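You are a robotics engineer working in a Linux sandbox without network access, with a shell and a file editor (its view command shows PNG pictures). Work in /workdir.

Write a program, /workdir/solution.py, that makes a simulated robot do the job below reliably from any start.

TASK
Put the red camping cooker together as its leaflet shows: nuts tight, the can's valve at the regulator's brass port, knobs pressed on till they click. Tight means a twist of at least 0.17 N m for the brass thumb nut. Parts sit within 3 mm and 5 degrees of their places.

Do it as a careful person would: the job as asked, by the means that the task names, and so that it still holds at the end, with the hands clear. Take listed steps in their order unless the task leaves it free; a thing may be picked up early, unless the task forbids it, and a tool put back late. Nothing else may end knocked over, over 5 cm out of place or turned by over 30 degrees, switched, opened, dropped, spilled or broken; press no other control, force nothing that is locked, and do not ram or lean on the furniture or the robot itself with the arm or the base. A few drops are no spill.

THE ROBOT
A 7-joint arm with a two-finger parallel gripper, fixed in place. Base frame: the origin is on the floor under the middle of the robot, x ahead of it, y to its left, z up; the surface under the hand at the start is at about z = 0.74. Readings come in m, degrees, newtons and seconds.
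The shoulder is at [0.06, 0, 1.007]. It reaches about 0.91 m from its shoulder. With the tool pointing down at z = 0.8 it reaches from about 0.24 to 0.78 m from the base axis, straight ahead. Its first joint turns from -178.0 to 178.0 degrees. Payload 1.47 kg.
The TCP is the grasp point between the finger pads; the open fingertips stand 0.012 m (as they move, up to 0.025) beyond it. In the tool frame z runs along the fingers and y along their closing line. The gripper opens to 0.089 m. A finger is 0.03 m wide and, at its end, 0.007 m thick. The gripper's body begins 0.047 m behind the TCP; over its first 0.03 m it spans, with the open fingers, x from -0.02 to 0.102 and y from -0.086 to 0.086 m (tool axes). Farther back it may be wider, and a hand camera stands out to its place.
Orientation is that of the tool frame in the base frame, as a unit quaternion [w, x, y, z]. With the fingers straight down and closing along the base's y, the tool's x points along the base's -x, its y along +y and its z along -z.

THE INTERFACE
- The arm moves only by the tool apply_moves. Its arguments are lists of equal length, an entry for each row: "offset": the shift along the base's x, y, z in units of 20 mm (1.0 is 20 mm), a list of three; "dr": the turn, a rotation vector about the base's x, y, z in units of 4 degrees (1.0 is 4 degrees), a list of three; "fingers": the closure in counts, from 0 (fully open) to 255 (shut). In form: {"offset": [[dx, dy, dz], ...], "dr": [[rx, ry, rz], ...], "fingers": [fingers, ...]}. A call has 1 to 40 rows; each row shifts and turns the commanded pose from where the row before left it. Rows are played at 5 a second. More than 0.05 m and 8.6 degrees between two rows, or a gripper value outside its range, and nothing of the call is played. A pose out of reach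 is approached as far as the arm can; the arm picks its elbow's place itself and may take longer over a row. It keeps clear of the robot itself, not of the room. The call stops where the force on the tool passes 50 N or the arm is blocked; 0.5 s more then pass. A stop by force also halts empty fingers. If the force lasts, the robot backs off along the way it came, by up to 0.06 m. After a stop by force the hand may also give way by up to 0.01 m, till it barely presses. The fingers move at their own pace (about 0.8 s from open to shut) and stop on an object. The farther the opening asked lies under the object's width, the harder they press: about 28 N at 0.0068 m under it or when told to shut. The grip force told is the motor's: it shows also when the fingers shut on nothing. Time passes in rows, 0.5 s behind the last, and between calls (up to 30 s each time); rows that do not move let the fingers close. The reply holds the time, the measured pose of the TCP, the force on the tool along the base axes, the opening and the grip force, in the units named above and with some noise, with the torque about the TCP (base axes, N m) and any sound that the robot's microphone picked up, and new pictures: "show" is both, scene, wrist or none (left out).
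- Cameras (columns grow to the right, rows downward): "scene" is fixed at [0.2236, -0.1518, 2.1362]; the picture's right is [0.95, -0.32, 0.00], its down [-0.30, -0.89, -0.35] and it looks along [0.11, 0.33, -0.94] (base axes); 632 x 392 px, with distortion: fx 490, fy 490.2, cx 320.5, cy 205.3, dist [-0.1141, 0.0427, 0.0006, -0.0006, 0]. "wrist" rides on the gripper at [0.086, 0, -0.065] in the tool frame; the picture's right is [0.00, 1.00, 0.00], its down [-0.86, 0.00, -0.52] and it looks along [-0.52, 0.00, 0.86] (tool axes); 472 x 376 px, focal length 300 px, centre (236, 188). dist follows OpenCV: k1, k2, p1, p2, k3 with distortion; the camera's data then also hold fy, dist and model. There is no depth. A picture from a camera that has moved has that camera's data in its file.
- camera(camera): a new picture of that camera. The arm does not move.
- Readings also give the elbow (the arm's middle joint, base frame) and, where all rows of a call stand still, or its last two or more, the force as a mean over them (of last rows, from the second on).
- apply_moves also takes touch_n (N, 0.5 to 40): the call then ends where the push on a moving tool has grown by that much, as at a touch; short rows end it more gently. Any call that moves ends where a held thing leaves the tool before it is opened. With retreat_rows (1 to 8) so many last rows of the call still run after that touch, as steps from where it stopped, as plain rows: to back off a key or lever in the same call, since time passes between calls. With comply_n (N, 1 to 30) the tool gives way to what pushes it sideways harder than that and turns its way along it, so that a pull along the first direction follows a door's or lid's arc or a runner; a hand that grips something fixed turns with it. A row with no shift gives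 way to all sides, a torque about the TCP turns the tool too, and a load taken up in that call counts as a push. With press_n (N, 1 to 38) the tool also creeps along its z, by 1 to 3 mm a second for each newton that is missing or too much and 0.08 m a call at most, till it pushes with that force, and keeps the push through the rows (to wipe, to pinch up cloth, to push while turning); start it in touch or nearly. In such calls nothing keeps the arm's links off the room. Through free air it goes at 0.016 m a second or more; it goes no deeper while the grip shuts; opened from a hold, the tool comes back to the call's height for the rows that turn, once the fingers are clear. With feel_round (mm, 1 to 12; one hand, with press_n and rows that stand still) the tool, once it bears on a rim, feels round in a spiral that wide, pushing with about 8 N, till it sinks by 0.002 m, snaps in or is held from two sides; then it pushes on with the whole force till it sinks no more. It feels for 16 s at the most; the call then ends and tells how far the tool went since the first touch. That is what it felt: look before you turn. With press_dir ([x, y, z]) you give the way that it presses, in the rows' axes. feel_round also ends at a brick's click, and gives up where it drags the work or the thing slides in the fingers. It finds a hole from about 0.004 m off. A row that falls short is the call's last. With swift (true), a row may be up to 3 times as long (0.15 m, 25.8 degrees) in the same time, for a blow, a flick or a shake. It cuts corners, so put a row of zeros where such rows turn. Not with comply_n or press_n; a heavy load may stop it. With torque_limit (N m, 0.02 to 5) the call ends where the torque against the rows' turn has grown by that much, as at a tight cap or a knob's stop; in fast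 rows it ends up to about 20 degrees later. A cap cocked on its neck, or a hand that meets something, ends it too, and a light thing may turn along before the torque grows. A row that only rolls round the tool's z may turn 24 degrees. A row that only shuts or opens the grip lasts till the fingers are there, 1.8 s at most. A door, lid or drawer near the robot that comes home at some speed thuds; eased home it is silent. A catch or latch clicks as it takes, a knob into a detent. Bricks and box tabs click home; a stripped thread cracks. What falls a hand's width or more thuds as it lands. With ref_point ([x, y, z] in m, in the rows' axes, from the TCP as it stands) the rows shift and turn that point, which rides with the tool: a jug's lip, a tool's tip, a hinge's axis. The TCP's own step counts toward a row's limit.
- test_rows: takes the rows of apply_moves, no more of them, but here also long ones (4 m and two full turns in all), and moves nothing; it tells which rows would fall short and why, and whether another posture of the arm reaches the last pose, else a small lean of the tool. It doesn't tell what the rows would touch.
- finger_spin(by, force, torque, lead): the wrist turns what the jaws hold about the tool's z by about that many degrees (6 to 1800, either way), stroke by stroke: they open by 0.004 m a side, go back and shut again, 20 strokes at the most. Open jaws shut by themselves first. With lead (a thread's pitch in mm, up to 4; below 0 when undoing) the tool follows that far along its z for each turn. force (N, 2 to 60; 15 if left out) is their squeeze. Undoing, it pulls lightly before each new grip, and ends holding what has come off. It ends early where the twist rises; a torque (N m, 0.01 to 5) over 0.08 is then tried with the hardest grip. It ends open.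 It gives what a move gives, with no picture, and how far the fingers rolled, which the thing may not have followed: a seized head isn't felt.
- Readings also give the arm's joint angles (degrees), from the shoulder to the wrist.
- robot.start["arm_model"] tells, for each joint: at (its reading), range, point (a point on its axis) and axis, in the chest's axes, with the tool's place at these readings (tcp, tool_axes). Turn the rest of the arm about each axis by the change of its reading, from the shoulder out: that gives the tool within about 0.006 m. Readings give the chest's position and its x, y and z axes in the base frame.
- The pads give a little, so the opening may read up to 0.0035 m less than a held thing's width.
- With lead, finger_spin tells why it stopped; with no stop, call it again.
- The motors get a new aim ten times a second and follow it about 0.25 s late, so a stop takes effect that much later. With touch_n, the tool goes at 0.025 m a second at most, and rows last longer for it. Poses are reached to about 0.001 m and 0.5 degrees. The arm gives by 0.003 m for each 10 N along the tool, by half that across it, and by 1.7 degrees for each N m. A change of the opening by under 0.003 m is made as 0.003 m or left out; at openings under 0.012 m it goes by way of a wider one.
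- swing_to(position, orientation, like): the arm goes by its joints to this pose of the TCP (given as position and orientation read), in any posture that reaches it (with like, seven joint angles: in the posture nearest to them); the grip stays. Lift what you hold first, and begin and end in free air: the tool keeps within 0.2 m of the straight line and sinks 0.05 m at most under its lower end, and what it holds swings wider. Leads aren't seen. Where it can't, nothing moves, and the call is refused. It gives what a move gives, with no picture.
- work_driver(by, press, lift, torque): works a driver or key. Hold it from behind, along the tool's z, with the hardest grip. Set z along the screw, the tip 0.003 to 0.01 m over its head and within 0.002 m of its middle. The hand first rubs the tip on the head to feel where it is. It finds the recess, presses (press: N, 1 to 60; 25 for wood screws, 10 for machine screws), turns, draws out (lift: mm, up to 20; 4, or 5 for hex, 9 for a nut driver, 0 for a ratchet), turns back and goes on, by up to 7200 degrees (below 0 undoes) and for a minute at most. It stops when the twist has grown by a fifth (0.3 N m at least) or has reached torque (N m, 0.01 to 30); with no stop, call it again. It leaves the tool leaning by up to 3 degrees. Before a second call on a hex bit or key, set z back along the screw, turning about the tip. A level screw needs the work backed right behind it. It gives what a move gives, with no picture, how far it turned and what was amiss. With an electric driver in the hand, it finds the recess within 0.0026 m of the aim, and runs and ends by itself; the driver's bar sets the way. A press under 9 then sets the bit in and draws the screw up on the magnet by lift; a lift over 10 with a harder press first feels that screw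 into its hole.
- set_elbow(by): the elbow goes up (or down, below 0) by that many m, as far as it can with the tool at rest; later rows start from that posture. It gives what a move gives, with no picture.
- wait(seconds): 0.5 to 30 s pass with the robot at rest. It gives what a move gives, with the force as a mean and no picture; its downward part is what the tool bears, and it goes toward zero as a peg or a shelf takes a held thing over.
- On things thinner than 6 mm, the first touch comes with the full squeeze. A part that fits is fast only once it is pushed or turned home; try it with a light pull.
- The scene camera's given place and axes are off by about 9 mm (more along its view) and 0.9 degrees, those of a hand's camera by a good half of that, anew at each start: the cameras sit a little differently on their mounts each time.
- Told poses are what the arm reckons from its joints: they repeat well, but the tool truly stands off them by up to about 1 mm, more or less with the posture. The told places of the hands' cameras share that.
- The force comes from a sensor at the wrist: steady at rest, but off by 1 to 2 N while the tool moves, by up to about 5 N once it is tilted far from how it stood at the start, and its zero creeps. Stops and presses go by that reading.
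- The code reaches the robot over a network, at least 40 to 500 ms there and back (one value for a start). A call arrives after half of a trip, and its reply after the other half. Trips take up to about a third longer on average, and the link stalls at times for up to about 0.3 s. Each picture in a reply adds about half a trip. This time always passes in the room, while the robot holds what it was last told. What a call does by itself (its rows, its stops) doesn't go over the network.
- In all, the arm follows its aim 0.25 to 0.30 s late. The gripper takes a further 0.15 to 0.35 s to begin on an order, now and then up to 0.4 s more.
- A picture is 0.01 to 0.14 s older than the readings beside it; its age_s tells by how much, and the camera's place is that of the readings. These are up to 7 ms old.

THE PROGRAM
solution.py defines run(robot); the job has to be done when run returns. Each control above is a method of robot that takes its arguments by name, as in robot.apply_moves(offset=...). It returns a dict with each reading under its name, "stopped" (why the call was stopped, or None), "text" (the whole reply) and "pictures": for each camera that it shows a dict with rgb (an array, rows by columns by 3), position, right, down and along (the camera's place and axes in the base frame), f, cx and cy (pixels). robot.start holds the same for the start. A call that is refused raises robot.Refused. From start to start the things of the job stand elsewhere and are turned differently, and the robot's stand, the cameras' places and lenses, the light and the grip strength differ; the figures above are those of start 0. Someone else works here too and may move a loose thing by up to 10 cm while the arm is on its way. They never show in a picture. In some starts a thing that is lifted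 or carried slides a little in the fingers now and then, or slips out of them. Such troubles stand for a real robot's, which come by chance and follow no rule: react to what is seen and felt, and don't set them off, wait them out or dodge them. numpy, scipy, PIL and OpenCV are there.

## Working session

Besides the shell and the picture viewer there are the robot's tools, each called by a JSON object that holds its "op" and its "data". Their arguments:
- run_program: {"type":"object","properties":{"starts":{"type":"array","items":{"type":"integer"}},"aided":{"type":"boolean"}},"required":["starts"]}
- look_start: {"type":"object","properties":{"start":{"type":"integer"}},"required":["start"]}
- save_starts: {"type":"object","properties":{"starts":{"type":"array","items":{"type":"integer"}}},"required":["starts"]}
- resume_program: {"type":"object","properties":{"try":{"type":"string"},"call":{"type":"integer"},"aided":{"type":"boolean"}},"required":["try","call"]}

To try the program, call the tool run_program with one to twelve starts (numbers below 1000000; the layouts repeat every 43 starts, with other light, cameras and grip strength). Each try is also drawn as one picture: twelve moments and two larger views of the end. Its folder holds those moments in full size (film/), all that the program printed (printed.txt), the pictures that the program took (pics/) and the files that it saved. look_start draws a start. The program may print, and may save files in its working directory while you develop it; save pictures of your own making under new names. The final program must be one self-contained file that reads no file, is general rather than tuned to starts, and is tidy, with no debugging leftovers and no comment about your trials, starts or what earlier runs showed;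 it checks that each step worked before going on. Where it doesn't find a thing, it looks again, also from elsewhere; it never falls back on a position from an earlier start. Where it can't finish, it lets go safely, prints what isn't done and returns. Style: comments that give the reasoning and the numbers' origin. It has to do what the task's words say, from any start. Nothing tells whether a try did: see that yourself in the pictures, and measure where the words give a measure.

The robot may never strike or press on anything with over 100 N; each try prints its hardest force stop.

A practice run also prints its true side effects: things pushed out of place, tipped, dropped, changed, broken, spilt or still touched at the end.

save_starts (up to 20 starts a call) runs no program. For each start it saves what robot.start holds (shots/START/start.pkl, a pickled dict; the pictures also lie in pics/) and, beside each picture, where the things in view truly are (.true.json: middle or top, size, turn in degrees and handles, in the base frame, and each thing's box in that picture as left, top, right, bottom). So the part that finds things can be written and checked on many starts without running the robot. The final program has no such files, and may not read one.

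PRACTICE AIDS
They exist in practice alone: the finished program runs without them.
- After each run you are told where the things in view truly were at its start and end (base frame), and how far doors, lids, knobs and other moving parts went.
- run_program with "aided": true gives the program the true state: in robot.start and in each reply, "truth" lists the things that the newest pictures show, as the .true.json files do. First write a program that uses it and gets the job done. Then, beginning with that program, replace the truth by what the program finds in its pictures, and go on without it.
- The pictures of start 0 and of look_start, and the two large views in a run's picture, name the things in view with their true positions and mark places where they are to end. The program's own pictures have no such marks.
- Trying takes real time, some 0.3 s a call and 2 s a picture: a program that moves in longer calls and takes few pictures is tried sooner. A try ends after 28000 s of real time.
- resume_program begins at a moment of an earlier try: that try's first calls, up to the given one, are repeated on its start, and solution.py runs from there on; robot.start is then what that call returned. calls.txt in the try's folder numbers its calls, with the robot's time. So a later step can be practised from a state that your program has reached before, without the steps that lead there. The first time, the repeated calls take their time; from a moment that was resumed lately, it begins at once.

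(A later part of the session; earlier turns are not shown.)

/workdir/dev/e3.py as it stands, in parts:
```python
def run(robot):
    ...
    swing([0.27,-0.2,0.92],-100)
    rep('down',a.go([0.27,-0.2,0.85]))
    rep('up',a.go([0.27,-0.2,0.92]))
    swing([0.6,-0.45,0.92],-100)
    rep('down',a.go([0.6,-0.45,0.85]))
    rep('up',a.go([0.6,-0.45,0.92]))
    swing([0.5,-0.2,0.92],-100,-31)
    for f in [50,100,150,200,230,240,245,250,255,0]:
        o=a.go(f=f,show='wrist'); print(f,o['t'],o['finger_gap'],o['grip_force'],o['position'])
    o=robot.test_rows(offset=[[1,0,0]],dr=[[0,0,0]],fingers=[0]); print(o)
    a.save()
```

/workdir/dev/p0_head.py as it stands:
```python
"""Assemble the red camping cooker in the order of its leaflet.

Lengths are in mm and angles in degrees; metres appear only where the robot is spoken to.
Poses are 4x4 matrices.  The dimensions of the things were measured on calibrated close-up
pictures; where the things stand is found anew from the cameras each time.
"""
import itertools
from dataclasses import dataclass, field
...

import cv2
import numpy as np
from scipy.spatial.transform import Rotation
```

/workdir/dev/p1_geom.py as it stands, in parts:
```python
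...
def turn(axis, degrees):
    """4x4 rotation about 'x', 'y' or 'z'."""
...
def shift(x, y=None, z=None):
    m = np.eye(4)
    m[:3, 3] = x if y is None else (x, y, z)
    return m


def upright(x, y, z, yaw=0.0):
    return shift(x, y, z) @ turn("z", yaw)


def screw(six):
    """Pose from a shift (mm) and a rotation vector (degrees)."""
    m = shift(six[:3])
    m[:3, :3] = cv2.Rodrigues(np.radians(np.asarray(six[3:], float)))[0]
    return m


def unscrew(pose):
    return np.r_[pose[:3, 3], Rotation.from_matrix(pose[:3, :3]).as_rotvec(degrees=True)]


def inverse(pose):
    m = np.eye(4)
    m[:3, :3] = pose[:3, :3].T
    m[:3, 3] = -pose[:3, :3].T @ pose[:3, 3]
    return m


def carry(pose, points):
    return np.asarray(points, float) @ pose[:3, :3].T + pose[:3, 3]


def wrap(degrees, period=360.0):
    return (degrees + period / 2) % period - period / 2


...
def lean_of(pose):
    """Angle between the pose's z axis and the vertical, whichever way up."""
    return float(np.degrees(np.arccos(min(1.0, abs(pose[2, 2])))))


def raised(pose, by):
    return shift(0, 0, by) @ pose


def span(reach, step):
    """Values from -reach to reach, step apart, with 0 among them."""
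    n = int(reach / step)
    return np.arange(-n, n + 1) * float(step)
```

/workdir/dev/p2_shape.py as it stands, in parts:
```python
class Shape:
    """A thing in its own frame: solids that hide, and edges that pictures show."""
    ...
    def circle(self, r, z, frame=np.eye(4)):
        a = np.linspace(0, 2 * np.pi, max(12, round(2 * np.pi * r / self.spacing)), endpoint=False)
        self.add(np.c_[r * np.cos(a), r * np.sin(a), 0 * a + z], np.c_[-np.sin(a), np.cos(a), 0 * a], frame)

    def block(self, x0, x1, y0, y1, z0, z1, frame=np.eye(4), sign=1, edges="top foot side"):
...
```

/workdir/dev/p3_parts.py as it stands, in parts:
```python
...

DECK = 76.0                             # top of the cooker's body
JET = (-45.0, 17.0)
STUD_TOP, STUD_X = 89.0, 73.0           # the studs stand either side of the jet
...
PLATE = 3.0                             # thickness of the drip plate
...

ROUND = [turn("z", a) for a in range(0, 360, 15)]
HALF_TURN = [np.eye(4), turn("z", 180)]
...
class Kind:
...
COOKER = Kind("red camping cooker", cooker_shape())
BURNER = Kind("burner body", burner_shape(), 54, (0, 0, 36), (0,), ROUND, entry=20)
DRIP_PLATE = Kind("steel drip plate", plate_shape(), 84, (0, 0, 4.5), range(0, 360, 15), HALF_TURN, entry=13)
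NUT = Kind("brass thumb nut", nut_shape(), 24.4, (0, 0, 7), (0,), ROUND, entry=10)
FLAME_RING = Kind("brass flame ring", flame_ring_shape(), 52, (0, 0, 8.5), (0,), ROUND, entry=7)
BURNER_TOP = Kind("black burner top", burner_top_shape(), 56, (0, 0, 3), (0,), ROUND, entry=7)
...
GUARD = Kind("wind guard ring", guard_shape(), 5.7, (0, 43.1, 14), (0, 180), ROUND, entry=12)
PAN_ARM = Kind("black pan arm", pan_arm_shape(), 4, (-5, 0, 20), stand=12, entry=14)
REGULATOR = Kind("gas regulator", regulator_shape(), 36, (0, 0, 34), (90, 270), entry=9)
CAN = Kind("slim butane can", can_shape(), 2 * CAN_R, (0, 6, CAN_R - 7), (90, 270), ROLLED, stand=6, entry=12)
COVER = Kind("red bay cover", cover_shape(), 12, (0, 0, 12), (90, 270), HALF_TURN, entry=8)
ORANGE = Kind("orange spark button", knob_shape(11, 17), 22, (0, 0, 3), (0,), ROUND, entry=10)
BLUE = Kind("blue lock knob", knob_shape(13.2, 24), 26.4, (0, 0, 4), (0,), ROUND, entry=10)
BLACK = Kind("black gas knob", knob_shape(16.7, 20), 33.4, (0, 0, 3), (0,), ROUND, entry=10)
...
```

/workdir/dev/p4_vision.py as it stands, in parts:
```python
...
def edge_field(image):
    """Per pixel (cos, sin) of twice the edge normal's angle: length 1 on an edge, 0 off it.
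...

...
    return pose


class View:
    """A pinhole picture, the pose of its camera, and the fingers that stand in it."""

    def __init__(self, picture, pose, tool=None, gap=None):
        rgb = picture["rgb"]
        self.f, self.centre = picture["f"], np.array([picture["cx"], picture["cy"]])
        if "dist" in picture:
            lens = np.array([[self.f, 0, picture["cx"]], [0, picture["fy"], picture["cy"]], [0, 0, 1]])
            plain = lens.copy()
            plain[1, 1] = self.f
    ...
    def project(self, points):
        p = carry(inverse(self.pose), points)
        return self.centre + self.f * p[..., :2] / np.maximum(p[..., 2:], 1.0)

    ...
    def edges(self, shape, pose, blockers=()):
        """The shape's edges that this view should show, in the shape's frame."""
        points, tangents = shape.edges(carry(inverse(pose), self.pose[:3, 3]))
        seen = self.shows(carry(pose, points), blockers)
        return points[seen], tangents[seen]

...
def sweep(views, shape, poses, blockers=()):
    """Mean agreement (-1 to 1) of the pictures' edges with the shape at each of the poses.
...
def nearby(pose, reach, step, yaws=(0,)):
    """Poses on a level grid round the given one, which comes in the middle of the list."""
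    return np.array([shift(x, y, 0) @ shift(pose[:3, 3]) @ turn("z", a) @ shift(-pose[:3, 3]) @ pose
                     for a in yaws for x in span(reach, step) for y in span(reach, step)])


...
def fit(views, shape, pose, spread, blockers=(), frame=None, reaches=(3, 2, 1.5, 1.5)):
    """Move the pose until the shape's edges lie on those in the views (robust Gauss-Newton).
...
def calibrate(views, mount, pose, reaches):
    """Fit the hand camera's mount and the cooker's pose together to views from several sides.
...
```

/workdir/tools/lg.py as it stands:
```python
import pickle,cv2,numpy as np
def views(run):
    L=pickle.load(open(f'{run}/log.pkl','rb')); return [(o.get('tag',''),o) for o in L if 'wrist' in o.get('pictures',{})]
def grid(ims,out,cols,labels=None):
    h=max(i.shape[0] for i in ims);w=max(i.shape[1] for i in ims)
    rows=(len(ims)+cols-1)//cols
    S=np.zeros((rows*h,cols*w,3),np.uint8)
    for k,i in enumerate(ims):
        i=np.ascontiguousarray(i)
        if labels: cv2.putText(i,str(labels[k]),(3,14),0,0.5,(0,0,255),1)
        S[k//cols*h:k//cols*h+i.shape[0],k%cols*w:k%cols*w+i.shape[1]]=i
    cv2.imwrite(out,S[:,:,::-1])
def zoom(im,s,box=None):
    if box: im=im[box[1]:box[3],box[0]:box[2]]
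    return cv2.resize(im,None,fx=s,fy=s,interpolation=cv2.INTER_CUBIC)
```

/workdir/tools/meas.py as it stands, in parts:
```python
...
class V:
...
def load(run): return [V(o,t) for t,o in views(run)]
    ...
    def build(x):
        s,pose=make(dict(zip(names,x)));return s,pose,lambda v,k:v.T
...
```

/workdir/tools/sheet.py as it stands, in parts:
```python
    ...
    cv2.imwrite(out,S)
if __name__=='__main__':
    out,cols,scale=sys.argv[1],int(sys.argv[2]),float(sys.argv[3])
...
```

```bash
cd /workdir; cat > dev/p5_arm.py <<'E'


# ---------------------------------------------------------------- the hand and the arm

OPEN = 88.8
DOWN = turn("x", 180)
MOUNT = shift(86, 0, -65) @ turn("y", -31.11) @ turn("z", 90)    # the hand camera as it is stated
# Narrower than the joints' ranges: with the elbow folded under 50 degrees the arm swerves to
# keep clear of itself and misses poses by centimetres.
LOWEST = np.array([-170, -100, -170, 50, -165, -85, -168])
HIGHEST = np.array([170, 110, 170, 175, 165, 165, 168])


class Trouble(Exception):
    """A step did not work out."""


def tip_depth(gap):
    """How far the fingertips stand beyond the TCP: they swing on links 55 mm long."""
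    return float(np.sqrt(55 ** 2 - (gap / 2 - 8.9) ** 2) - 30)


@cache
def hand_boxes(gap):
    """Boxes (low corner, high corner) round the hand, in the tool frame."""
    g, t = gap / 2, tip_depth(gap)
    finger = [((-16, g, t - 45), (16, g + 6.5, t)),             # pad
              ((-14, g, t - 45), (14, g + 12, t - 16)),         # rib
              ((-17, g, t - 62), (17, g + 24, t - 39)),         # knuckle
              ((-20, g, -90), (20, g + 42, t - 58))]            # links
    other = [((x0, -y1, z0), (x1, -y0, z1)) for (x0, y0, z0), (x1, y1, z1) in finger]
    body = [((-20, -g, -80), (20, g, -47)), ((-42, -62, -150), (42, 62, -75)),
            ((66, -22, -90), (104, 22, -47)), ((30, -12, -150), (90, 12, -80))]
    return np.array(finger + other + body, float)


@cache
def finger_shape(gap):
    """The fingers as they hide things from the hand camera, with a rim of 1 mm for their blur."""
    s = Shape()
    for (x0, y0, z0), (x1, y1, z1) in hand_boxes(gap)[[0, 1, 2, 4, 5, 6]]:
        s.block(x0 - 1, x1 + 1, y0 - 0.5, y1 + 0.5, z0, z1 + 1, edges="")
    return s


class Arm:
    """The robot's controls in mm and 4x4 poses, and its kinematics."""

    def __init__(self, robot):
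        self.robot = robot
        model, chest = robot.start["arm_model"], np.array(robot.start["chest position"])
        self.rest = np.array(model["at"])
        self.pivots = 1000 * (np.array(model["point"]) + chest)
        self.axes = np.array(model["axis"]) / np.linalg.norm(model["axis"], axis=1, keepdims=True)
        self.rest_tool = shift(1000 * (np.array(model["tcp"]) + chest))
        self.rest_tool[:3, :3] = Rotation.from_matrix(np.array(model["tool_axes"]).T).as_matrix()
        self.mount = MOUNT
        self.opening = OPEN
        self.read(robot.start)

    def forward(self, joints):
        """Tool poses, joint pivots and joint axes for rows of joint angles."""
        turns = self.axes * np.radians(joints - self.rest)[..., None]
        turns = Rotation.from_rotvec(turns.reshape(-1, 3)).as_matrix().reshape(-1, 7, 3, 3)
        link = np.tile(np.eye(4), (len(joints), 1, 1))
        step, pivots, axes = link.copy(), [], []
        for i in range(7):
            pivots.append(link[:, :3, :3] @ self.pivots[i] + link[:, :3, 3])
            axes.append(link[:, :3, :3] @ self.axes[i])
            step[:, :3, :3], step[:, :3, 3] = turns[:, i], self.pivots[i] - turns[:, i] @ self.pivots[i]
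            link = link @ step
        return link @ self.rest_tool, np.stack(pivots, 1), np.stack(axes, 1)

    def solve(self, poses, swivel=0.0):
        """Elbow-up joint angles for tool poses, with the third joint held at swivel.

        Also gives the degrees left to the nearest joint limit, below 0 where out of reach.
        """
        poses, free = np.asarray(poses), [0, 1, 3, 4, 5, 6]
        wrist = poses[:, :3, 3] - 250 * poses[:, :3, 2] - self.pivots[0]
        joints = np.tile([0, 10, swivel, 100, 0, 80, 0.0], (len(poses), 1))
        joints[:, 0] = np.degrees(np.arctan2(wrist[:, 1], wrist[:, 0])) - 0.8 * swivel
        joints[:, 6] = joints[:, 0] - np.degrees(np.arctan2(poses[:, 0, 1], -poses[:, 1, 1]))
        for _ in range(16):
            tool, pivots, axes = self.forward(joints)
            twist = Rotation.from_matrix(poses[:, :3, :3] @ tool[:, :3, :3].transpose(0, 2, 1)).as_rotvec()
            error = np.c_[poses[:, :3, 3] - tool[:, :3, 3], 300 * twist]
            rows = np.concatenate([np.cross(axes, tool[:, None, :3, 3] - pivots), 300 * axes], 2)[:, free]
            step = np.degrees(np.linalg.solve(rows @ rows.transpose(0, 2, 1) + 100 * np.eye(6),
                                              rows @ error[..., None])[..., 0])
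            joints[:, free] += step * np.minimum(1, 25 / (np.abs(step).max(1, keepdims=True) + 1e-9))
        joints = wrap(joints)
        margin = np.minimum(joints - LOWEST, HIGHEST - joints).min(1)
        return joints, np.where(np.linalg.norm(error, axis=1) < 0.5, margin, -99.0)

    def read(self, reply):
        self.reply = reply
        self.tool = shift(1000 * np.array(reply["position"]))
        self.tool[:3, :3] = Rotation.from_quat(np.roll(reply["orientation"], -1)).as_matrix()
        self.joints = np.array(reply["joint angles"], float)
        self.gap = 1000 * reply["finger_gap"]
        self.force = np.array(reply.get("mean force", reply["wrist_force"]), float)
        return reply["stopped"]

    def move(self, goal=None, step=25.0, still=0, **options):
        """Go straight to the goal in rows of at most step mm; tells why it stopped, if it did."""
        goal = self.tool if goal is None else goal
        way = goal[:3, 3] - self.tool[:3, 3]
        twist = Rotation.from_matrix(goal[:3, :3] @ self.tool[:3, :3].T).as_rotvec(degrees=True)
        n = int(min(40 - still, max(1, np.ceil(np.linalg.norm(way) / step), np.ceil(np.linalg.norm(twist) / 6))))
        closure = round(float(np.clip(255 * (1 - self.opening / OPEN), 0, 255)))
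        return self.read(self.robot.apply_moves(
            offset=[(way / n / 20).tolist()] * n + [[0, 0, 0]] * still,
            dr=[(twist / n / 4).tolist()] * n + [[0, 0, 0]] * still,
            fingers=[closure] * (n + still), **options))

    def settle(self, goal):
        """The joints stick a little, so correct until the tool is within 0.25 mm."""
        for _ in range(4):
            miss = unscrew(inverse(goal) @ self.tool)
            if np.linalg.norm(miss[:3]) < 0.25 and np.linalg.norm(miss[3:]) < 0.3:
                return
            if self.move(goal, still=1):
                raise Trouble("the hand met something on its way")

    def swing(self, joints):
        pose = self.forward(joints[None])[0][0]
        try:
            stopped = self.read(self.robot.swing_to(
                position=(pose[:3, 3] / 1000).tolist(), like=joints.tolist(),
                orientation=np.roll(Rotation.from_matrix(pose[:3, :3]).as_quat(), 1).tolist()))
        except self.robot.Refused as refusal:
            raise Trouble(f"the arm refused a swing: {refusal}") from refusal
        if stopped:
            raise Trouble(f"a swing was stopped: {stopped}")

    def fingers(self, opening):
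        self.opening = opening
        self.move(still=2)

    def look(self):
        """A view from the hand camera.  Its stated axes are finer than the tool's quaternion."""
        picture = self.robot.camera(camera="wrist")["pictures"]["wrist"]
        tool = self.tool.copy()
        tool[:3, :3] = camera_pose(picture)[:3, :3] @ MOUNT[:3, :3].T
        return View(picture, tool @ self.mount, tool, self.gap)
E
python3 - <<'E'
import re
p='/workdir/dev/p0_head.py';s=open(p).read().replace("from functools import cached_property","from functools import cache, cached_property");open(p,'w').write(s)
p='/workdir/dev/p4_vision.py';s=open(p).read().replace('''class View:
''','''def camera_pose(picture):
    pose = shift(1000 * np.array(picture["position"]))
    axes = np.array([picture["right"], picture["down"], picture["along"]]).T
    pose[:3, :3] = Rotation.from_matrix(axes).as_matrix()
    return pose


class View:
''',1);open(p,'w').write(s)
E
cat > tools/dv.py <<'E'
import sys,pickle,time,glob,json;sys.path.insert(0,'/workdir/tools')
from lg import grid,zoom
import os
for _f in sorted(glob.glob('/workdir/dev/p?_*.py')): exec(compile(open(_f).read(),_f,'exec'))
class FakeRobot:
    def __init__(s,n): s.start=pickle.load(open(f'/workdir/shots/{n}/start.pkl','rb'))
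def oview(o,mount):
    p=o['pictures']['wrist'];tool=shift(1000*np.array(o['position']));tool[:3,:3]=camera_pose(p)[:3,:3]@MOUNT[:3,:3].T
    v=View(p,tool@mount,tool,1000*o['finger_gap']);v.tag=o.get('tag');return v
def over(v,items,size=None,blockers=()):
    "items: (shape,pose[,colour]); size: crop around first item to this many px"
    box=[0,0,v.image.shape[1],v.image.shape[0]];s=1
    if size:
        uv=v.project(carry(items[0][1],items[0][0].points));c=(uv.min(0)+uv.max(0))/2;h=(uv.max(0)-uv.min(0)).max()/2*1.15+10;s=size/(2*h);box=[c[0]-h,c[1]-h,c[0]+h,c[1]+h]
    M=np.array([[s,0,-box[0]*s],[0,s,-box[1]*s]],float)
    im=cv2.warpAffine(v.image,M,(int((box[2]-box[0])*s),int((box[3]-box[1])*s)),flags=cv2.INTER_CUBIC).clip(0,255).astype('u1')
    for it in items:
        P,_=v.edges(it[0],it[1],blockers)
        for u in (v.project(carry(it[1],P))-box[:2])*s:
            cv2.circle(im,(int(u[0]*16),int(u[1]*16)),12,it[2] if len(it)>2 else (0,255,255),-1,cv2.LINE_AA,4)
    return im
np.set_printoptions(precision=2,suppress=True,linewidth=160)
E
cat > /tmp/t1.py <<'E'
exec(open('/workdir/tools/dv.py').read())
print(MOUNT)
a=Arm(FakeRobot(45))
t=time.time();P=[upright(r*np.cos(.3),r*np.sin(.3),755,17+y)@DOWN@turn('y',th) for r in (250,280,500,740,800,900) for y,th in ((0,0),(0,30),(90,0),(170,0),(0,-20))]
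q,m=a.solve(P);print(time.time()-t);print(np.c_[q,m].round())
L=[o for o in pickle.load(open('runs/008_start45/log.pkl','rb')) if 'wrist' in o.get('pictures',{})]
Vs=[oview(o,MOUNT) for o in L[1:]]
t=time.time();mount,C=calibrate(Vs[:9],MOUNT,upright(512,-84,740,-92),(12,9,6,4,3,2,1.5,1.5));print(time.time()-t,unscrew(inverse(MOUNT)@mount),unscrew(C))
for v in Vs[:20]:
    v.pose=v.tool@mount;p,sh=fit([v],COOKER.shape,C,np.array([2,2,.01,.01,.01,1]));print(v.tag,unscrew(inverse(C)@p),round(sh,2))
E
python3 /tmp/t1.py
```

```text
[[  0.    -0.86  -0.52  86.  ]
 [  1.     0.     0.     0.  ]
 [  0.    -0.52   0.86 -65.  ]
 [  0.     0.     0.     1.  ]]
0.00699162483215332
[[  22.  -25.    0. -176.   -0.   21.    5. -226.]
 [  18.  -64.    0. -148.  -13.    1.   14. -198.]
 [  22.  -25.    0. -176.   -0.   21.  -85. -226.]
 [  22.  -25.    0. -176.   -0.   21. -165. -226.]
 [  21.   -8.    0.  167.    2.   41.    2.    8.]
 [  22.  -17.    0.  178.   -0.   18.    5.   -3.]
 [  30.   21.    0. -168.    7.  -62.    8. -218.]
 [  22.  -17.    0.  178.   -0.   18.  -85.   -3.]
 [  22.  -17.    0.  178.   -0.   18. -165.   -3.]
 [  21.   -3.    0.  161.    2.   42.    2.   14.]
 [  19.   18.    0.  135.   -0.   28.    2.   40.]
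 [  22.   20.    0.  156.    5.  -25.   -1.   19.]
 [  19.   18.    0.  135.   -0.   28.  -88.   40.]
 [  19.   18.    0.  135.   -0.   28. -168.    0.]
 [  19.   29.    0.  114.    1.   57.    2.   61.]
 [  19.   58.    0.   65.    0.   58.    2.   15.]
 [  18.   45.    0.  102.   -9.    3.   10.   52.]
 [  19.   58.    0.   65.    0.   58.  -88.   15.]
 [  19.   58.    0.   65.    0.   58. -168.   -0.]
 [  18.   86.    0.   10.    0.  103.    1.  -99.]
 [  19.   86.    0.   13.    0.   81.    2.  -99.]
 [  18.   54.    0.   84.   -4.   12.    5.   34.]
 [  19.   86.    0.   13.    0.   81.  -88.  -99.]
 [  19.   86.    0.   13.    0.   81. -168.  -99.]
 [  18.   88.    0.    7.    0.  103.    1.  -99.]
 [  18.   89.    0.    7.    0.   83.    1.  -99.]
 [  19.   79.    0.   36.   -1.   34.    2.  -99.]
 [  18.   89.    0.    7.    0.   83.  -89.  -99.]
 [  18.   89.    0.    7.    0.   83. -169.  -99.]
 [  18.   89.    0.    4.    0.  103.    1.  -99.]]
0.4813230037689209 [ 4.1  -1.36  3.03 -0.16  0.01  0.09] [514.62 -80.13 739.57  -0.    -0.   -91.53]
cooker [-0.13 -0.09 -0.   -0.   -0.    0.  ] 0.97
cooker [ 0.06  0.03 -0.    0.    0.   -0.02] 0.96
cooker [ 0.02  0.13 -0.   -0.    0.   -0.01] 0.96
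cooker [-0.17  0.04 -0.    0.   -0.   -0.02] 0.96
cooker [ 0.04  0.02  0.    0.   -0.   -0.01] 0.94
cooker [ 0.05 -0.14 -0.    0.   -0.    0.02] 0.92
cooker [-0.01 -0.1   0.    0.   -0.    0.02] 0.94
cooker [ 0.13 -0.04  0.    0.    0.    0.04] 0.95
cooker [-0.02  0.36  0.   -0.   -0.   -0.01] 0.88
well [0.   0.06 0.   0.   0.   0.01] 0.96
well [-0.36  0.27  0.    0.    0.    0.12] 0.94
well [-0.13 -0.26  0.   -0.   -0.   -0.03] 0.88
well [ 0.17 -0.06  0.    0.   -0.   -0.  ] 0.91
bay [-0.45 -0.45  0.    0.   -0.   -0.01] 0.9
bay [-0.14 -0.49  0.   -0.   -0.   -0.01] 0.91
bay [ 0.15 -0.54  0.    0.   -0.   -0.01] 0.82
bay [-0.39 -0.19  0.    0.   -0.    0.01] 0.92
panel [-0.35 -0.3   0.    0.    0.    0.04] 0.89
panel [ 0.11 -0.27  0.   -0.   -0.    0.01] 0.84
panel [ 0.29  0.16  0.    0.   -0.    0.05] 0.77
```

```bash
cd /workdir; python3 - <<'E'
p='/workdir/dev/p5_arm.py';s=open(p).read().replace("""# Narrower than the joints' ranges: with the elbow folded under 50 degrees the arm swerves to
# keep clear of itself and misses poses by centimetres.""","""# Narrower than the joints' ranges: with its elbow stretched to under 50 degrees the arm is so
# near its reach that it misses poses by centimetres.""");open(p,'w').write(s)
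p='/workdir/dev/p3_parts.py';s=open(p).read()
s=s.replace('''DECK = 76.0 ''','''TABLE = 740.0                           # as the task states it
DECK = 76.0 ''')
s=s.replace('''ROUND = [''','''def leaflet_shape():
    """An A3 board that leans back by 30 degrees; the frame is under the middle of its foot."""
    s = Shape(6.0)
    s.block(-210, 210, 0, 297, -4, 0, shift(0, 0, 9) @ turn("x", 60), edges="top")
    return s


def rack_shape():
    """The wooden holder of the pan arms, which stand across it."""
    s = Shape(3.0)
    s.block(-35, 35, -85, 85, 0, 12, edges="top")
    return s


ROUND = [''')
s+='''LEAFLET = Kind("leaflet", leaflet_shape())
RACK = Kind("pan arm holder", rack_shape())


@dataclass(eq=False)
class Thing:
    kind: Kind
    pose: np.ndarray
    mounted: bool = False
'''
open(p,'w').write(s)
E
cat > dev/p6_room.py <<'E'


# ---------------------------------------------------------------- finding room to move

HOVER = 45.0                # from this far above a grip, the camera looks straight at the thing
SWIVELS = (0, 30, -30)      # the elbow off to one side gets the wrist's roll past its limit
LEANS = (0, 10, -10, 20, -20, 30, -30, 40, -40, 50)


def box_corners(boxes):
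    return np.array([[box[i][0], box[j][1], box[k][2]]
                     for box in boxes for i, j, k in itertools.product((0, 1), repeat=3)])


def hand_on(kind, jaw, lean):
    """The tool's pose in a thing's frame, leaning about the line on which the jaws close.

    A leaning finger takes the thing near its low corner, which keeps that corner off the table.
    """
    corner = 8 * np.clip(lean / 20, -1, 1)
    return (shift(kind.tips) @ shift(0, 0, 7 * abs(np.sin(np.radians(lean)))) @ turn("z", jaw) @ DOWN
            @ turn("y", lean) @ shift(corner, 0, -tip_depth(kind.width)))


def wide(kind):
    """The opening on the way down to a thing."""
    return min(OPEN, kind.width + 2 * kind.play)


def loose(kind):
    """The opening that lets a thing go; the fingers make no change under 3 mm."""
    return min(OPEN, max(kind.width + 6, 13))


@dataclass
class Grip:
    hand: np.ndarray        # the tool's pose in the frame of the thing
    swivel: float
    cost: float


class Room:
    """What stands where, and how near the robot comes to it."""

    def __init__(self, arm):
        self.arm = arm
        self.things = []
        self.walls = np.zeros((0, 4))       # rows n with n . (x, y, z, 1) = distance from a wall

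    def cloud(self, without=None):
        return np.vstack([np.zeros((0, 3))] + [carry(t.pose, t.kind.shape.skin)
                                               for t in self.things if t is not without])

    def blockers(self, thing):
        """The things that may hide this one."""
        return [(t.kind.shape, t.pose) for t in self.things
                if t is not thing and np.linalg.norm(t.pose[:3, 3] - thing.pose[:3, 3]) < 280]

    def clearance(self, joints, gap, cloud, load=None):
        """The least distance, up to 30 mm, of hand, load (a box in the tool frame) and forearm.

        Walls count as 15 mm nearer, being known less well than the things, and the table as 6 mm
        farther, since its height is known best and the fingertips have to come close to it.
        """
        tools, pivots, _ = self.arm.forward(joints[None])
        tool, elbow, wrist = tools[0], pivots[0, 3], pivots[0, 5]
        boxes = hand_boxes(round(gap))
        boxes = boxes if load is None else np.vstack([boxes, load[None]])
        p = carry(inverse(tool), cloud)
        p = p[((p > boxes[:, 0].min(0) - 30) & (p < boxes[:, 1].max(0) + 30)).all(1)]
        least = min(np.maximum(low - p, p - high).max(1).min(initial=30) for low, high in boxes)
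        corners = carry(tool, box_corners(boxes))
        balls = np.vstack([carry(tool, [(0, 0, -190), (0, 0, -250)]), np.linspace(wrist, elbow, 5)])
        radii = np.array([50, 50, 90, 80, 70, 70, 80])
        high = cloud[cloud[:, 2] > balls[:, 2].min() - 120]
        least = min(least, (np.linalg.norm(high[:, None] - balls, axis=2) - radii).min(initial=30))
        for wall in self.walls:
            least = min(least, (corners @ wall[:3]).min() + wall[3] - 15,
                        (balls @ wall[:3] - radii).min() + wall[3] - 15)
        return min(least, corners[:, 2].min() - TABLE + 6)

    def best_grip(self, kind, pose, hand, checks, rise):
        """The cheapest way to have the hand so on a thing at this pose, among its equal turns.

        checks are the (opening, cloud) pairs that have to be clear, and the arm must also reach
        the pose that lies rise mm higher.  Costs grow as joint limits and obstacles come near.
        """
        hands = np.array([same @ hand for same in kind.alike])
        options = []
        for swivel in SWIVELS:
            joints, margin = self.arm.solve(np.vstack([pose @ hands, raised(pose, rise) @ hands]), swivel)
            margin = np.minimum(margin[:len(hands)], margin[len(hands):])
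            options += [(12 / (margin[i] + 3) + abs(swivel) / 30 + (lean_of(kind.alike[i]) / 20) ** 2
                         + abs(joints[i, 6]) / 500, i, swivel, joints[i])
                        for i in np.flatnonzero(margin > 0)]
        best = None
        for cost, i, swivel, joints in sorted(options, key=lambda option: option[0]):
            if best and cost + 0.3 > best.cost:
                break
            least = min(self.clearance(joints, gap, cloud) for gap, cloud in checks)
            cost += 20 / max(least, 1e-3) - 20 / min(30, kind.play)
            if least > 0.5 and (best is None or cost < best.cost):
                best = Grip(hands[i], swivel, cost)
        return best

    def grips(self, thing, seat, leans=LEANS):
        """A grip at the thing and the same grip at the seat, or None if no grip suits both."""
        kind, best, best_cost = thing.kind, None, np.inf
        everything, others = self.cloud(), self.cloud(thing)
        for lean, jaw in itertools.product(leans, kind.jaws):
            cost = (lean / 15) ** 2
            if cost > best_cost:
                break
            hand = hand_on(kind, jaw, lean)
            pick = self.best_grip(kind, thing.pose, hand, [(wide(kind), everything), (kind.width, others)], HOVER)
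            if pick and cost + pick.cost < best_cost:
                put = self.best_grip(kind, seat, hand, [(loose(kind), others)], HOVER)
                if put and cost + pick.cost + put.cost < best_cost:
                    best, best_cost = (pick, put), cost + pick.cost + put.cost
        return best

    def aloft(self, tool, swivel, height, corners):
        """Joints with the hand and its load that high over the table, drawn in if out of reach."""
        rise = max(0.0, TABLE + height - carry(tool, corners)[:, 2].min())
        outward = np.r_[tool[:2, 3], 0] / np.linalg.norm(tool[:2, 3])
        pulls = (0, -15, 15, -30, 30, -60, 60, -100, -150)
        joints, margin = self.arm.solve([shift(pull * outward) @ raised(tool, rise) for pull in pulls], swivel)
        return joints[np.argmax(margin > -3)] if (margin > -3).any() else None

    def route(self, goal, swivel, held=None, load=None):
        """Joint angles to swing through on the way to the goal: as low as is clear.

        The least height, 75 mm, passes over any loose part, also one that has been moved unseen.
        """
        arm, cloud = self.arm, self.cloud(held)
        joints, margin = arm.solve([goal], swivel)
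        if margin[0] < -5:
            raise Trouble("a pose is out of reach")
        start, end = arm.joints, joints[0]
        boxes = hand_boxes(round(arm.gap))
        corners = box_corners(boxes if load is None else np.vstack([boxes, load[None]]))
        wanted = min(22, *(self.clearance(q, arm.gap, cloud, load) - 2 for q in (start, end)))
        for drawn_in, height in itertools.product((False, True), (75, 110, 150, 220, 300)):
            first, last = self.aloft(arm.tool, start[2], height, corners), self.aloft(goal, swivel, height, corners)
            if first is None or last is None:
                continue
            stops = [start, first, last, end]
            if drawn_in:                    # by way of a high posture near the base, tool upright
                stops[2:2] = [np.array([q[0], -10, 0, 115, 0, 75, q[6]]) for q in (first, last)]
            path = [start]
            for stop in stops[1:]:
                if np.abs(stop - path[-1]).max() > 1:
                    # A swing may stray only 0.2 m from the straight line, so wide ones are split.
                    path.extend(np.linspace(path[-1], stop, int(abs(stop[0] - path[-1][0]) / 55) + 2)[1:])
            between = (q for a, b in zip(path, path[1:])
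                       for q in np.linspace(a, b, int(np.abs((b - a) * (3, 3, 2, 2, 1, 1, 0.5)).max() / 6) + 2)[1:])
            if all(self.clearance(q, arm.gap, cloud, load) > wanted for q in between):
                return path[1:]
        raise Trouble("there is no clear way for the arm")
E
cat > dev/p8_job.py <<'E'


# ---------------------------------------------------------------- the job

def level(xy, yaw=0.0, z=1e-4):
    """The spread of a thing that stands flat."""
    return np.array([xy, xy, z, 1e-4, 1e-4, yaw])


class Job:
    def __init__(self, robot):
        self.robot = robot
        self.arm = Arm(robot)
        self.room = Room(self.arm)
        self.held, self.grip = None, None       # the thing in the hand, and its pose in the tool frame

    def travel(self, goal, swivel=0):
        load = None
        if self.held:
            skin = carry(self.grip, self.held.kind.shape.skin)
            load = np.array([skin.min(0), skin.max(0)])
        for joints in self.room.route(goal, swivel, self.held, load):
            self.arm.swing(joints)
        if self.arm.move(goal, still=1):
            raise Trouble("the hand met something on its way")

    def refit(self, thing, views, reach, z=0.3):
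        """Fit a thing that stands within reach mm of where it was; gives the share of edges found."""
        if self.held:
            self.held.pose = views[-1].tool @ self.grip
        kind, blockers = thing.kind, self.room.blockers(thing)
        swing = 0 if kind.alike is ROUND else min(reach, 6)
        poses = nearby(thing.pose, reach, 1.0, span(swing, 2))
        start = poses[sweep(views, kind.shape, poses, blockers).argmax()]
        pose, found = fit(views, kind.shape, start, level(2, min(swing, 2), z), blockers)
        note("refit", thing, pose, found, views, blockers)
        thing.pose = pose
        return found

    def feel_grip(self, view, spread):
        """Fit the held thing in the hand."""
        shape = self.held.kind.shape
        frame = view.tool @ shift(0, 0, tip_depth(self.arm.gap) - 8)
        pose, found = fit([view], shape, view.tool @ self.grip, np.array(spread), frame=frame)
        self.held.pose = view.tool @ self.grip
        note("held", self.held, pose, found, [view], ())
        self.grip = inverse(view.tool) @ pose
        return found

    def take(self, thing, pick):
        arm, kind = self.arm, thing.kind
        arm.fingers(wide(kind))
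        self.travel(raised(thing.pose @ pick.hand, HOVER), pick.swivel)
        above = arm.look()
        self.refit(thing, [above], 8)
        arm.move(raised(thing.pose @ pick.hand, HOVER - 5))
        if arm.move(thing.pose @ pick.hand, step=5, still=1, touch_n=6):
            raise Trouble("the fingers met something on the way down")
        self.refit(thing, [above, arm.look()], 2, z=1.0)
        arm.settle(thing.pose @ pick.hand)
        arm.fingers(max(0, kind.width - 9))
        self.held, self.grip = thing, inverse(arm.tool) @ thing.pose
        self.feel_grip(arm.look(), (0.3, 0.7, 0.1, 0.5, 0.1, 2))
        arm.move(raised(arm.tool, HOVER))

    def over(self, host, seat, put):
        """Bring the held thing just over its seat (given in the host's frame); gives the tool's goal."""
        arm, kind = self.arm, self.held.kind
        same = min(kind.alike, key=lambda s: np.abs(s @ inverse(self.grip) - put.hand)[:3, :3].sum())
        self.travel(raised(host.pose @ seat @ same @ inverse(self.grip), kind.entry + 25), put.swivel)
        view = arm.look()
        self.feel_grip(view, (0.3, 0.3, 0.3, 0.5, 1, 0.5))
        self.refit(host, [view], 2)
        goal = host.pose @ seat @ same @ inverse(self.grip)
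        arm.move(raised(goal, kind.entry + 4))
        arm.settle(raised(goal, kind.entry + 4))
        return goal

    def lower(self, goal, force=6):
        arm = self.arm
        arm.move(raised(goal, -2), step=1.2, touch_n=force)
        note("lowered", arm.tool[:3, 3] - goal[:3, 3], arm.force, arm.reply["stopped"])
        return arm.tool[2, 3] - goal[2, 3]

    def release(self):
        arm, thing = self.arm, self.held
        thing.pose, thing.mounted = arm.tool @ self.grip, True
        arm.fingers(loose(thing.kind))
        self.held = None
        arm.move(raised(arm.tool, HOVER), still=1)
        self.refit(thing, [arm.look()], 3)
E
cat > dev/x_dev.py <<'E'


# ---- development only
import pickle, time
np.set_printoptions(precision=2, suppress=True, linewidth=170)
LOG = []
JOB = []
def note(what, *a):
    if what in ("refit", "held"):
        thing, pose, found, views, blockers = a
        d = np.r_[pose[:3, 3] - thing.pose[:3, 3], unscrew(pose @ inverse(thing.pose))[3:]]
        print(f"  [{len(LOG)}] t={JOB[0].arm.reply['t']:.0f} {what} {thing.kind.name} d={d} found={found:.2f} at {pose[:3,3]} gap={JOB[0].arm.gap:.1f}")
        v = views[-1]
        LOG.append(dict(what=what, name=thing.kind.name, before=thing.pose.copy(), pose=pose.copy(), found=found, rgb=v.image.clip(0,255).astype('u1'), cam=v.pose, tool=v.tool, gap=v.gap,
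                        things=[(t.kind.name, t.pose.copy()) for t in JOB[0].room.things if t is not thing]))
    else:
        print("  ", what, *a)
def save_log():
    pickle.dump(LOG, open("log.pkl", "wb"))
KINDS = {k.name: k for k in (COOKER, BURNER, DRIP_PLATE, NUT, FLAME_RING, BURNER_TOP, GUARD, PAN_ARM, REGULATOR, CAN, COVER, ORANGE, BLUE, BLACK, LEAFLET, RACK)}
E
cat > dev/x_a1.py <<'E'
def setup45(robot):
    job = Job(robot); JOB.append(job); room = job.room
    T = {}
    for c in ('scene', 'wrist'):
        for t in json.load(open(f'/workdir/shots/45/pics/000_{c}.true.json'))['things']: T[t['name'], tuple(t['centre'])] = t
    for t in T.values():
        k = KINDS[t['name']]; p = upright(1000*t['centre'][0], 1000*t['centre'][1], TABLE + k.stand, t['yaw'])
        if k is PAN_ARM: p = p @ shift(15.5, 0, 0)
        if k is REGULATOR: p = p @ shift(0, -2, 0)
        room.things.append(Thing(k, p))
    for k, xy in ((ORANGE, (365, -423)), (BLUE, (384, -471))):
        if not any(t.kind is k for t in room.things): room.things.append(Thing(k, upright(*xy, TABLE)))
    room.things.append(Thing(LEAFLET, upright(700, 4, TABLE, -97.4)))
    room.walls = np.array([[0, 1, 0, 560.], [-1, 0, 0, 960.]])
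    job.cooker = next(t for t in room.things if t.kind is COOKER)
    job.arm.mount = MOUNT @ screw(np.array([4.1, -1.36, 3.03, -0.16, 0.01, 0.09]))
    job.cooker.pose = upright(514.62, -80.13, 739.57, -91.53)
    return job
import json
def mount(job, kind, host, seat, leans=LEANS, release=True):
    thing = next(t for t in job.room.things if t.kind is kind and not t.mounted)
    t0 = time.time(); pick, put = job.room.grips(thing, host.pose @ seat, leans)
    print(kind.name, 'lean', round(lean_of(pick.hand)), 'cost', round(pick.cost,1), round(put.cost,1), pick.swivel, put.swivel, f'{time.time()-t0:.1f}s')
    job.take(thing, pick)
    goal = job.over(host, seat, put)
    job.lower(goal)
    if release: job.release()
    return thing
def run(robot):
    job = setup45(robot); c = job.cooker
    try:
        burner = mount(job, BURNER, c, shift(*JET, 30))
        plate = mount(job, DRIP_PLATE, c, shift(*JET, DECK))
        nut = mount(job, NUT, c, shift(JET[0] - STUD_X, JET[1], DECK + PLATE), (0,), False)
        job.arm.look()
        print(job.arm.reply['text'])
        for i in range(2):
            job.arm.read(robot.finger_spin(by=720, force=15, torque=0.22, lead=1.0)); print(job.arm.reply['text'])
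            job.arm.look()
    finally:
        save_log()
E
cat > build.sh <<'E'
#!/bin/bash
# ./build.sh [extra dev files]: concatenates the source into solution.py
cd /workdir; cat dev/p?_*.py "$@" > solution.py
E
chmod +x build.sh; ./build.sh dev/x_dev.py dev/x_a1.py
cat > /tmp/t2.py <<'E'
exec(open('/workdir/tools/dv.py').read());exec(open('dev/x_dev.py').read());exec(open('dev/x_a1.py').read())
job=setup45(FakeRobot(45));c=job.cooker
print([t.kind.name for t in job.room.things])
for kind,seat in ((BURNER,shift(*JET,30)),(DRIP_PLATE,shift(*JET,76)),(NUT,shift(-118,17,79)),(FLAME_RING,shift(*JET,77.3)),(BURNER_TOP,shift(*JET,89.5)),(GUARD,shift(*JET,79)),(PAN_ARM,shift(*JET,79)@turn('z',45)@shift(80,0,0)),(REGULATOR,shift(99.5,-51,9)),(CAN,shift(99.5,35.5,18)),(COVER,shift(99.5,21,68)),(ORANGE,shift(-100,-96,76)),(BLUE,shift(20,-96,76))):
    th=next(t for t in job.room.things if t.kind is kind);t0=time.time();g=job.room.grips(th,c.pose@seat)
    if not g: print(kind.name,None);continue
    t1=time.time();r=job.room.route(raised(th.pose@g[0].hand,HOVER),g[0].swivel)
    print(kind.name,round(lean_of(g[0].hand)),[(round(x.cost,1),x.swivel) for x in g],f'{t1-t0:.1f} {time.time()-t1:.1f}',len(r),r[-1].round());job.arm.joints=r[-1];job.arm.tool=job.arm.forward(r[-1][None])[0][0];th.pose=c.pose@seat
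E
python3 /tmp/t2.py
```

```text
['red camping cooker', 'burner body', 'brass flame ring', 'black burner top', 'steel drip plate', 'wind guard ring', 'black pan arm', 'black pan arm', 'black pan arm', 'black pan arm', 'gas regulator', 'slim butane can', 'red bay cover', 'brass thumb nut', 'brass thumb nut', 'black gas knob', 'orange spark button', 'blue lock knob', 'leaflet']
burner body 0 [(np.float64(0.3), 0), (np.float64(-0.8), 0)] 0.1 0.1 2 [ 19.   9.   0. 128.  -0.  43.  -6.]
steel drip plate 0 [(np.float64(5.9), 0), (np.float64(0.8), 0)] 14.7 0.1 2 [ 40.   0.   0. 148.  -0.  32.  28.]
brass thumb nut 0 [(np.float64(1.6), 0), (np.float64(0.5), 0)] 0.8 0.2 4 [-18. -22.   0. 167.  -0.  35.  52.]
brass flame ring 20 [(np.float64(0.4), 0), (np.float64(6.7), 0)] 4.6 0.1 3 [ 21.  29.   0. 106. -28.  45. -83.]
black burner top 20 [(np.float64(0.7), 0), (np.float64(7.1), 0)] 5.1 0.2 3 [ 14. -14.   0. 159. -10.  54. -18.]
wind guard ring 0 [(np.float64(1.2), 0), (np.float64(10.9), 0)] 20.2 0.2 3 [34. 33.  0. 97.  0. 51.  5.]
black pan arm 0 [(np.float64(0.4), 0), (np.float64(1.3), 0)] 0.3 0.3 4 [-53.  -2.   0. 142.  -0.  40.  37.]
gas regulator 0 [(np.float64(0.3), 0), (np.float64(0.9), 0)] 0.3 0.1 1 [-59.   9.   0. 128.  -0.  43. -38.]
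slim butane can None
red bay cover 0 [(np.float64(8.1), 0), (np.float64(-1.3), 0)] 0.8 0.1 1 [-28.  40.   0.  83.   0.  57. -22.]
orange spark button 0 [(np.float64(0.7), 0), (np.float64(4.2), 0)] 3.7 0.1 2 [-54.  22.   0. 116.  -0.  42. -69.]
blue lock knob 0 [(np.float64(0.4), 0), (np.float64(2.6), 0)] 2.6 0.1 3 [-56.  30.   0. 103.  -0.  47. -56.]
```

{"op": "run_program", "data": {"starts": [45], "aided": true}}

```text
start 45: the program ran to its end; ended at 229 s after 88 calls; force stops 0; side effects: none; picture: runs/009_start45/film.png
truly, at the start (base frame, m): red camping cooker middle [0.514, -0.08, 0.784], turned -92.0 degrees; burner body middle [0.499, 0.151, 0.767], turned -80.0 degrees; brass flame ring middle [0.62, 0.151, 0.749], turned -116.0 degrees; black burner top middle [0.296, 0.028, 0.748], turned -81.0 degrees; steel drip plate middle [0.35, 0.24, 0.748], turned -93.0 degrees; wind guard ring middle [0.575, 0.29, 0.754], turned 119.0 degrees; black pan arm middle [0.301, -0.308, 0.774], turned -90.0 degrees; black pan arm middle [0.343, -0.308, 0.774], turned -90.0 degrees; black pan arm middle [0.385, -0.307, 0.774], turned -90.0 degrees; black pan arm middle [0.427, -0.307, 0.774], turned -90.0 degrees; gas regulator middle [0.301, -0.396, 0.767], turned -111.0 degrees; slim butane can middle [0.563, -0.454, 0.771], turned -101.0 degrees; red bay cover middle [0.618, -0.3, 0.753], turned -96.0 degrees; brass thumb nut middle [0.322, -0.084, 0.751], turned 5.0 degrees; brass thumb nut middle [0.306, -0.135, 0.751], turned 73.0 degrees; black gas knob middle [0.417, -0.407, 0.75], turned -88.0 degrees
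truly, at the end (base frame, m): red camping cooker middle [0.514, -0.08, 0.784], turned -92.0 degrees; burner body middle [0.533, -0.036, 0.797], turned -106.0 degrees; brass flame ring middle [0.62, 0.151, 0.749], turned -116.0 degrees; steel drip plate middle [0.533, -0.037, 0.824], turned -92.0 degrees; wind guard ring middle [0.575, 0.29, 0.754], turned 119.0 degrees; black pan arm middle [0.301, -0.308, 0.774], turned -90.0 degrees; black pan arm middle [0.343, -0.308, 0.774], turned -90.0 degrees; black pan arm middle [0.385, -0.307, 0.774], turned -90.0 degrees; black pan arm middle [0.427, -0.307, 0.774], turned -90.0 degrees; gas regulator middle [0.301, -0.396, 0.767], turned -111.0 degrees; slim butane can middle [0.563, -0.454, 0.771], turned -101.0 degrees; red bay cover middle [0.618, -0.3, 0.753], turned -96.0 degrees; brass thumb nut middle [0.535, 0.037, 0.832], turned 69.0 degrees; black gas knob middle [0.417, -0.407, 0.75], turned -88.0 degrees; orange spark button middle [0.365, -0.423, 0.748], turned -105.0 degrees; blue lock knob middle [0.384, -0.471, 0.752], turned -133.0 degrees
ow lies on the row's line, as far along as the tool got
  [11] t=91 refit steel drip plate d=[ 0.29  0.04  0.03  0.   -0.    0.27] found=0.83 at [532.86 -36.63 816.4 ] gap=88.8
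brass thumb nut lean 0 cost 1.7 0.5 0 0 0.2s
  [12] t=98 refit brass thumb nut d=[ 0.14  0.03 -0.12 -0.   -0.   -0.  ] found=0.73 at [322.14 -83.97 739.88] gap=40.8
  [13] t=101 refit brass thumb nut d=[-0.   -0.01 -0.05 -0.   -0.    0.  ] found=0.69 at [322.14 -83.98 739.83] gap=40.8
  [14] t=108 held brass thumb nut d=[ 0.12  0.44  0.05  0.09 -0.27 -0.1 ] found=0.54 at [322.27 -83.55 739.88] gap=24.0
  [15] t=115 held brass thumb nut d=[ 0.3   0.3   0.04  0.17 -1.44  0.01] found=0.68 at [535.12  37.84 854.42] gap=24.0
  [16] t=115 refit red camping cooker d=[ 0.02  0.41 -0.11 -0.   -0.    0.12] found=0.92 at [514.43 -79.85 739.99] gap=24.0
   lowered [-0.15  0.24  5.44] [-0.5  0.   0.2] stopped in row 11: the force on the tool changed by as much as was asked; the commanded pose now lies on the row's line, as far along as the tool got
t: 123.4
position: [0.5352, 0.0381, 0.8561]
orientation: [0.006, 1.0, -0.016, -0.016]
wrist_force: [-0.5, 0.0, 0.2]
wrist_torque: [0.05, -0.05, -0.01]
finger_gap: 0.024
grip_force: 27.7
joint angles: [4.4, 10.9, 0.4, 122.6, -0.7, 48.4, 7.1]
elbow: [0.1669, 0.0087, 1.2852]
joints allow a turn about the tool's z of: [170.0, -190.0]
chest position: [0.0002, 0.0001, 1.0071]
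chest axes: [[1.0, 0.0, 0.0], [0.0, 1.0, 0.0], [0.0, 0.0, 1.0]]
stopped in row 11: the force on the tool changed by as much as was asked; the commanded pose now lies on the row's line, as far along as the tool got
t: 175.1
position: [0.5349, 0.0382, 0.8539]
orientation: [0.014, 1.0, -0.015, -0.017]
wrist_force: [-0.1, -0.3, 0.0]
mean force: [-0.27, -0.5, -0.04]
wrist_torque: [0.04, -0.02, -0.01]
finger_gap: 0.036
grip_force: 0.0
joint angles: [3.9, 11.2, 1.3, 122.6, -2.3, 48.3, 8.4]
elbow: [0.1681, 0.0089, 1.284]
chest position: [0.0002, 0.0001, 1.0071]
chest axes: [[1.0, 0.0, 0.0], [0.0, 1.0, 0.0], [0.0, 0.0, 1.0]]
fingers rolled: 720.0
strokes: 6
t: 228.5
position: [0.5355, 0.0382, 0.8511]
orientation: [0.016, 1.0, -0.016, -0.017]
wrist_force: [-0.3, -0.3, -0.3]
mean force: [-0.34, -0.51, -0.11]
wrist_torque: [0.05, -0.05, -0.01]
finger_gap: 0.036
grip_force: 0.0
joint angles: [3.7, 11.6, 1.5, 122.5, -2.6, 48.0, 8.9]
elbow: [0.1701, 0.009, 1.2831]
chest position: [0.0002, 0.0001, 1.0071]
chest axes: [[1.0, 0.0, 0.0], [0.0, 1.0, 0.0], [0.0, 0.0, 1.0]]
fingers rolled: 720.0
strokes: 6
```

```bash
cd /workdir; head -18 runs/009_start45/printed.txt | cut -c1-170; cat runs/009_start45/calls.txt | awk 'NR<32' | cut -c1-90 | paste - - ; cat > tools/showlog.py <<'E'
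"showlog RUN i,j,.. [size] [cols]: overlays of logged fits -> v/a.png"
exec(open('/workdir/tools/dv.py').read());exec(open('/workdir/dev/x_dev.py').read())
def logview(e):
    v=View(dict(rgb=e['rgb'],f=299.5,cx=236.,cy=188.),e['cam'],e['tool'],e['gap']);v.image=e['rgb'].astype('f');v.field=edge_field(v.image);return v
def loadlog(r): return pickle.load(open(glob.glob(f'/workdir/runs/{int(r):03d}_*')[0]+'/log.pkl','rb'))
if __name__=='__main__':
    L=loadlog(sys.argv[1]);ids=[]
    for t in sys.argv[2].split(','): ids+=list(range(int(t.split('-')[0]),int(t.split('-')[-1])+1))
    size=int(sys.argv[3]) if len(sys.argv)>3 else 300
    ims=[over(logview(L[i]),[(KINDS[L[i]['name']].shape,L[i]['pose'])],size or None,[(KINDS[n].shape,p) for n,p in L[i]['things']] if L[i]['what']!='held' else ()) for i in ids]
    grid(ims,'/workdir/v/a.png',int(sys.argv[4]) if len(sys.argv)>4 else 5,[f"{i} {L[i]['what']} {L[i]['found']:.2f}" for i in ids])
E
python3 tools/showlog.py 9 0-16 270 6
```

```text
burner body lean 0 cost 0.3 -0.8 0 0 0.1s
  [0] t=8 refit burner body d=[-0.48  0.64  0.04 -0.    0.   -0.  ] found=0.90 at [498.52 151.64 740.04] gap=70.1
  [1] t=12 refit burner body d=[ 0.05 -0.03  0.18 -0.   -0.   -0.  ] found=0.89 at [498.57 151.61 740.21] gap=70.1
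  [2] t=19 held burner body d=[-0.25  0.09  0.11 -0.08  0.01 -0.03] found=0.87 at [498.43 151.65 740.32] gap=53.3
  [3] t=27 held burner body d=[ 0.05  0.02  0.14  0.04  0.1  -0.  ] found=0.91 at [533.23 -36.22 814.77] gap=53.3
  [4] t=27 refit red camping cooker d=[-0.26  0.15  0.54 -0.   -0.   -0.06] found=0.86 at [514.36 -79.98 740.11] gap=53.3
   lowered [0.75 0.12 0.16] [-0.3  0.2  0.5] stopped in row 22: the force on the tool changed by as much as was asked; the commanded pose now lies on the row's line, as f
  [5] t=40 refit burner body d=[ 0.23 -0.22  0.22  0.    0.   -0.  ] found=0.90 at [533.65 -35.73 770.48] gap=60.5
steel drip plate lean 0 cost 5.9 0.8 0 0 14.4s
  [6] t=60 refit steel drip plate d=[-0.15  0.69  0.17 -0.   -0.   -0.17] found=0.85 at [349.85 240.69 740.17] gap=88.3
  [7] t=64 refit steel drip plate d=[-0.02  0.08  0.01 -0.   -0.   -0.01] found=0.81 at [349.83 240.77 740.18] gap=88.3
  [8] t=71 held steel drip plate d=[-0.31  0.15  0.09 -0.06 -0.14  0.12] found=0.78 at [349.52 240.88 740.28] gap=83.3
  [9] t=78 held steel drip plate d=[ 0.12 -0.    0.09  0.01 -0.21  0.07] found=0.86 at [533.09 -36.64 853.67] gap=83.3
  [10] t=78 refit red camping cooker d=[ 0.06 -0.28 -0.01  0.   -0.   -0.06] found=0.90 at [514.42 -80.26 740.1 ] gap=83.3
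   lowered [-0.07 -0.79  0.27] [ 0.3  0.6 -2. ] stopped in row 16: the force on the tool changed by as much as was asked; the commanded pose now lies on the row's line, a
  [11] t=91 refit steel drip plate d=[ 0.29  0.04  0.03  0.   -0.    0.27] found=0.83 at [532.86 -36.63 816.4 ] gap=88.8
brass thumb nut lean 0 cost 1.7 0.5 0 0 0.2s
  [12] t=98 refit brass thumb nut d=[ 0.14  0.03 -0.12 -0.   -0.   -0.  ] found=0.73 at [322.14 -83.97 739.88] gap=40.8
1 1.7 s apply_moves	2 4.2 s swing_to
3 6.3 s swing_to	4 7.3 s swing_to
5 8.3 s apply_moves	6 8.4 s camera
7 9.4 s apply_moves	8 12.1 s apply_moves
9 12.2 s camera	10 13.4 s apply_moves
11 14.5 s apply_moves	12 15.6 s apply_moves
13 16.6 s apply_moves	14 19.1 s apply_moves
15 19.2 s camera	16 20.3 s apply_moves
17 21.7 s swing_to	18 23.8 s swing_to
19 24.9 s swing_to	20 26.8 s apply_moves
21 26.9 s camera	22 27.9 s apply_moves
23 29.0 s apply_moves	24 30.0 s apply_moves
25 31.1 s apply_moves	26 32.2 s apply_moves
27 37.5 s apply_moves	28 39.2 s apply_moves
29 40.5 s apply_moves	30 40.6 s camera
31 56.5 s apply_moves	
```

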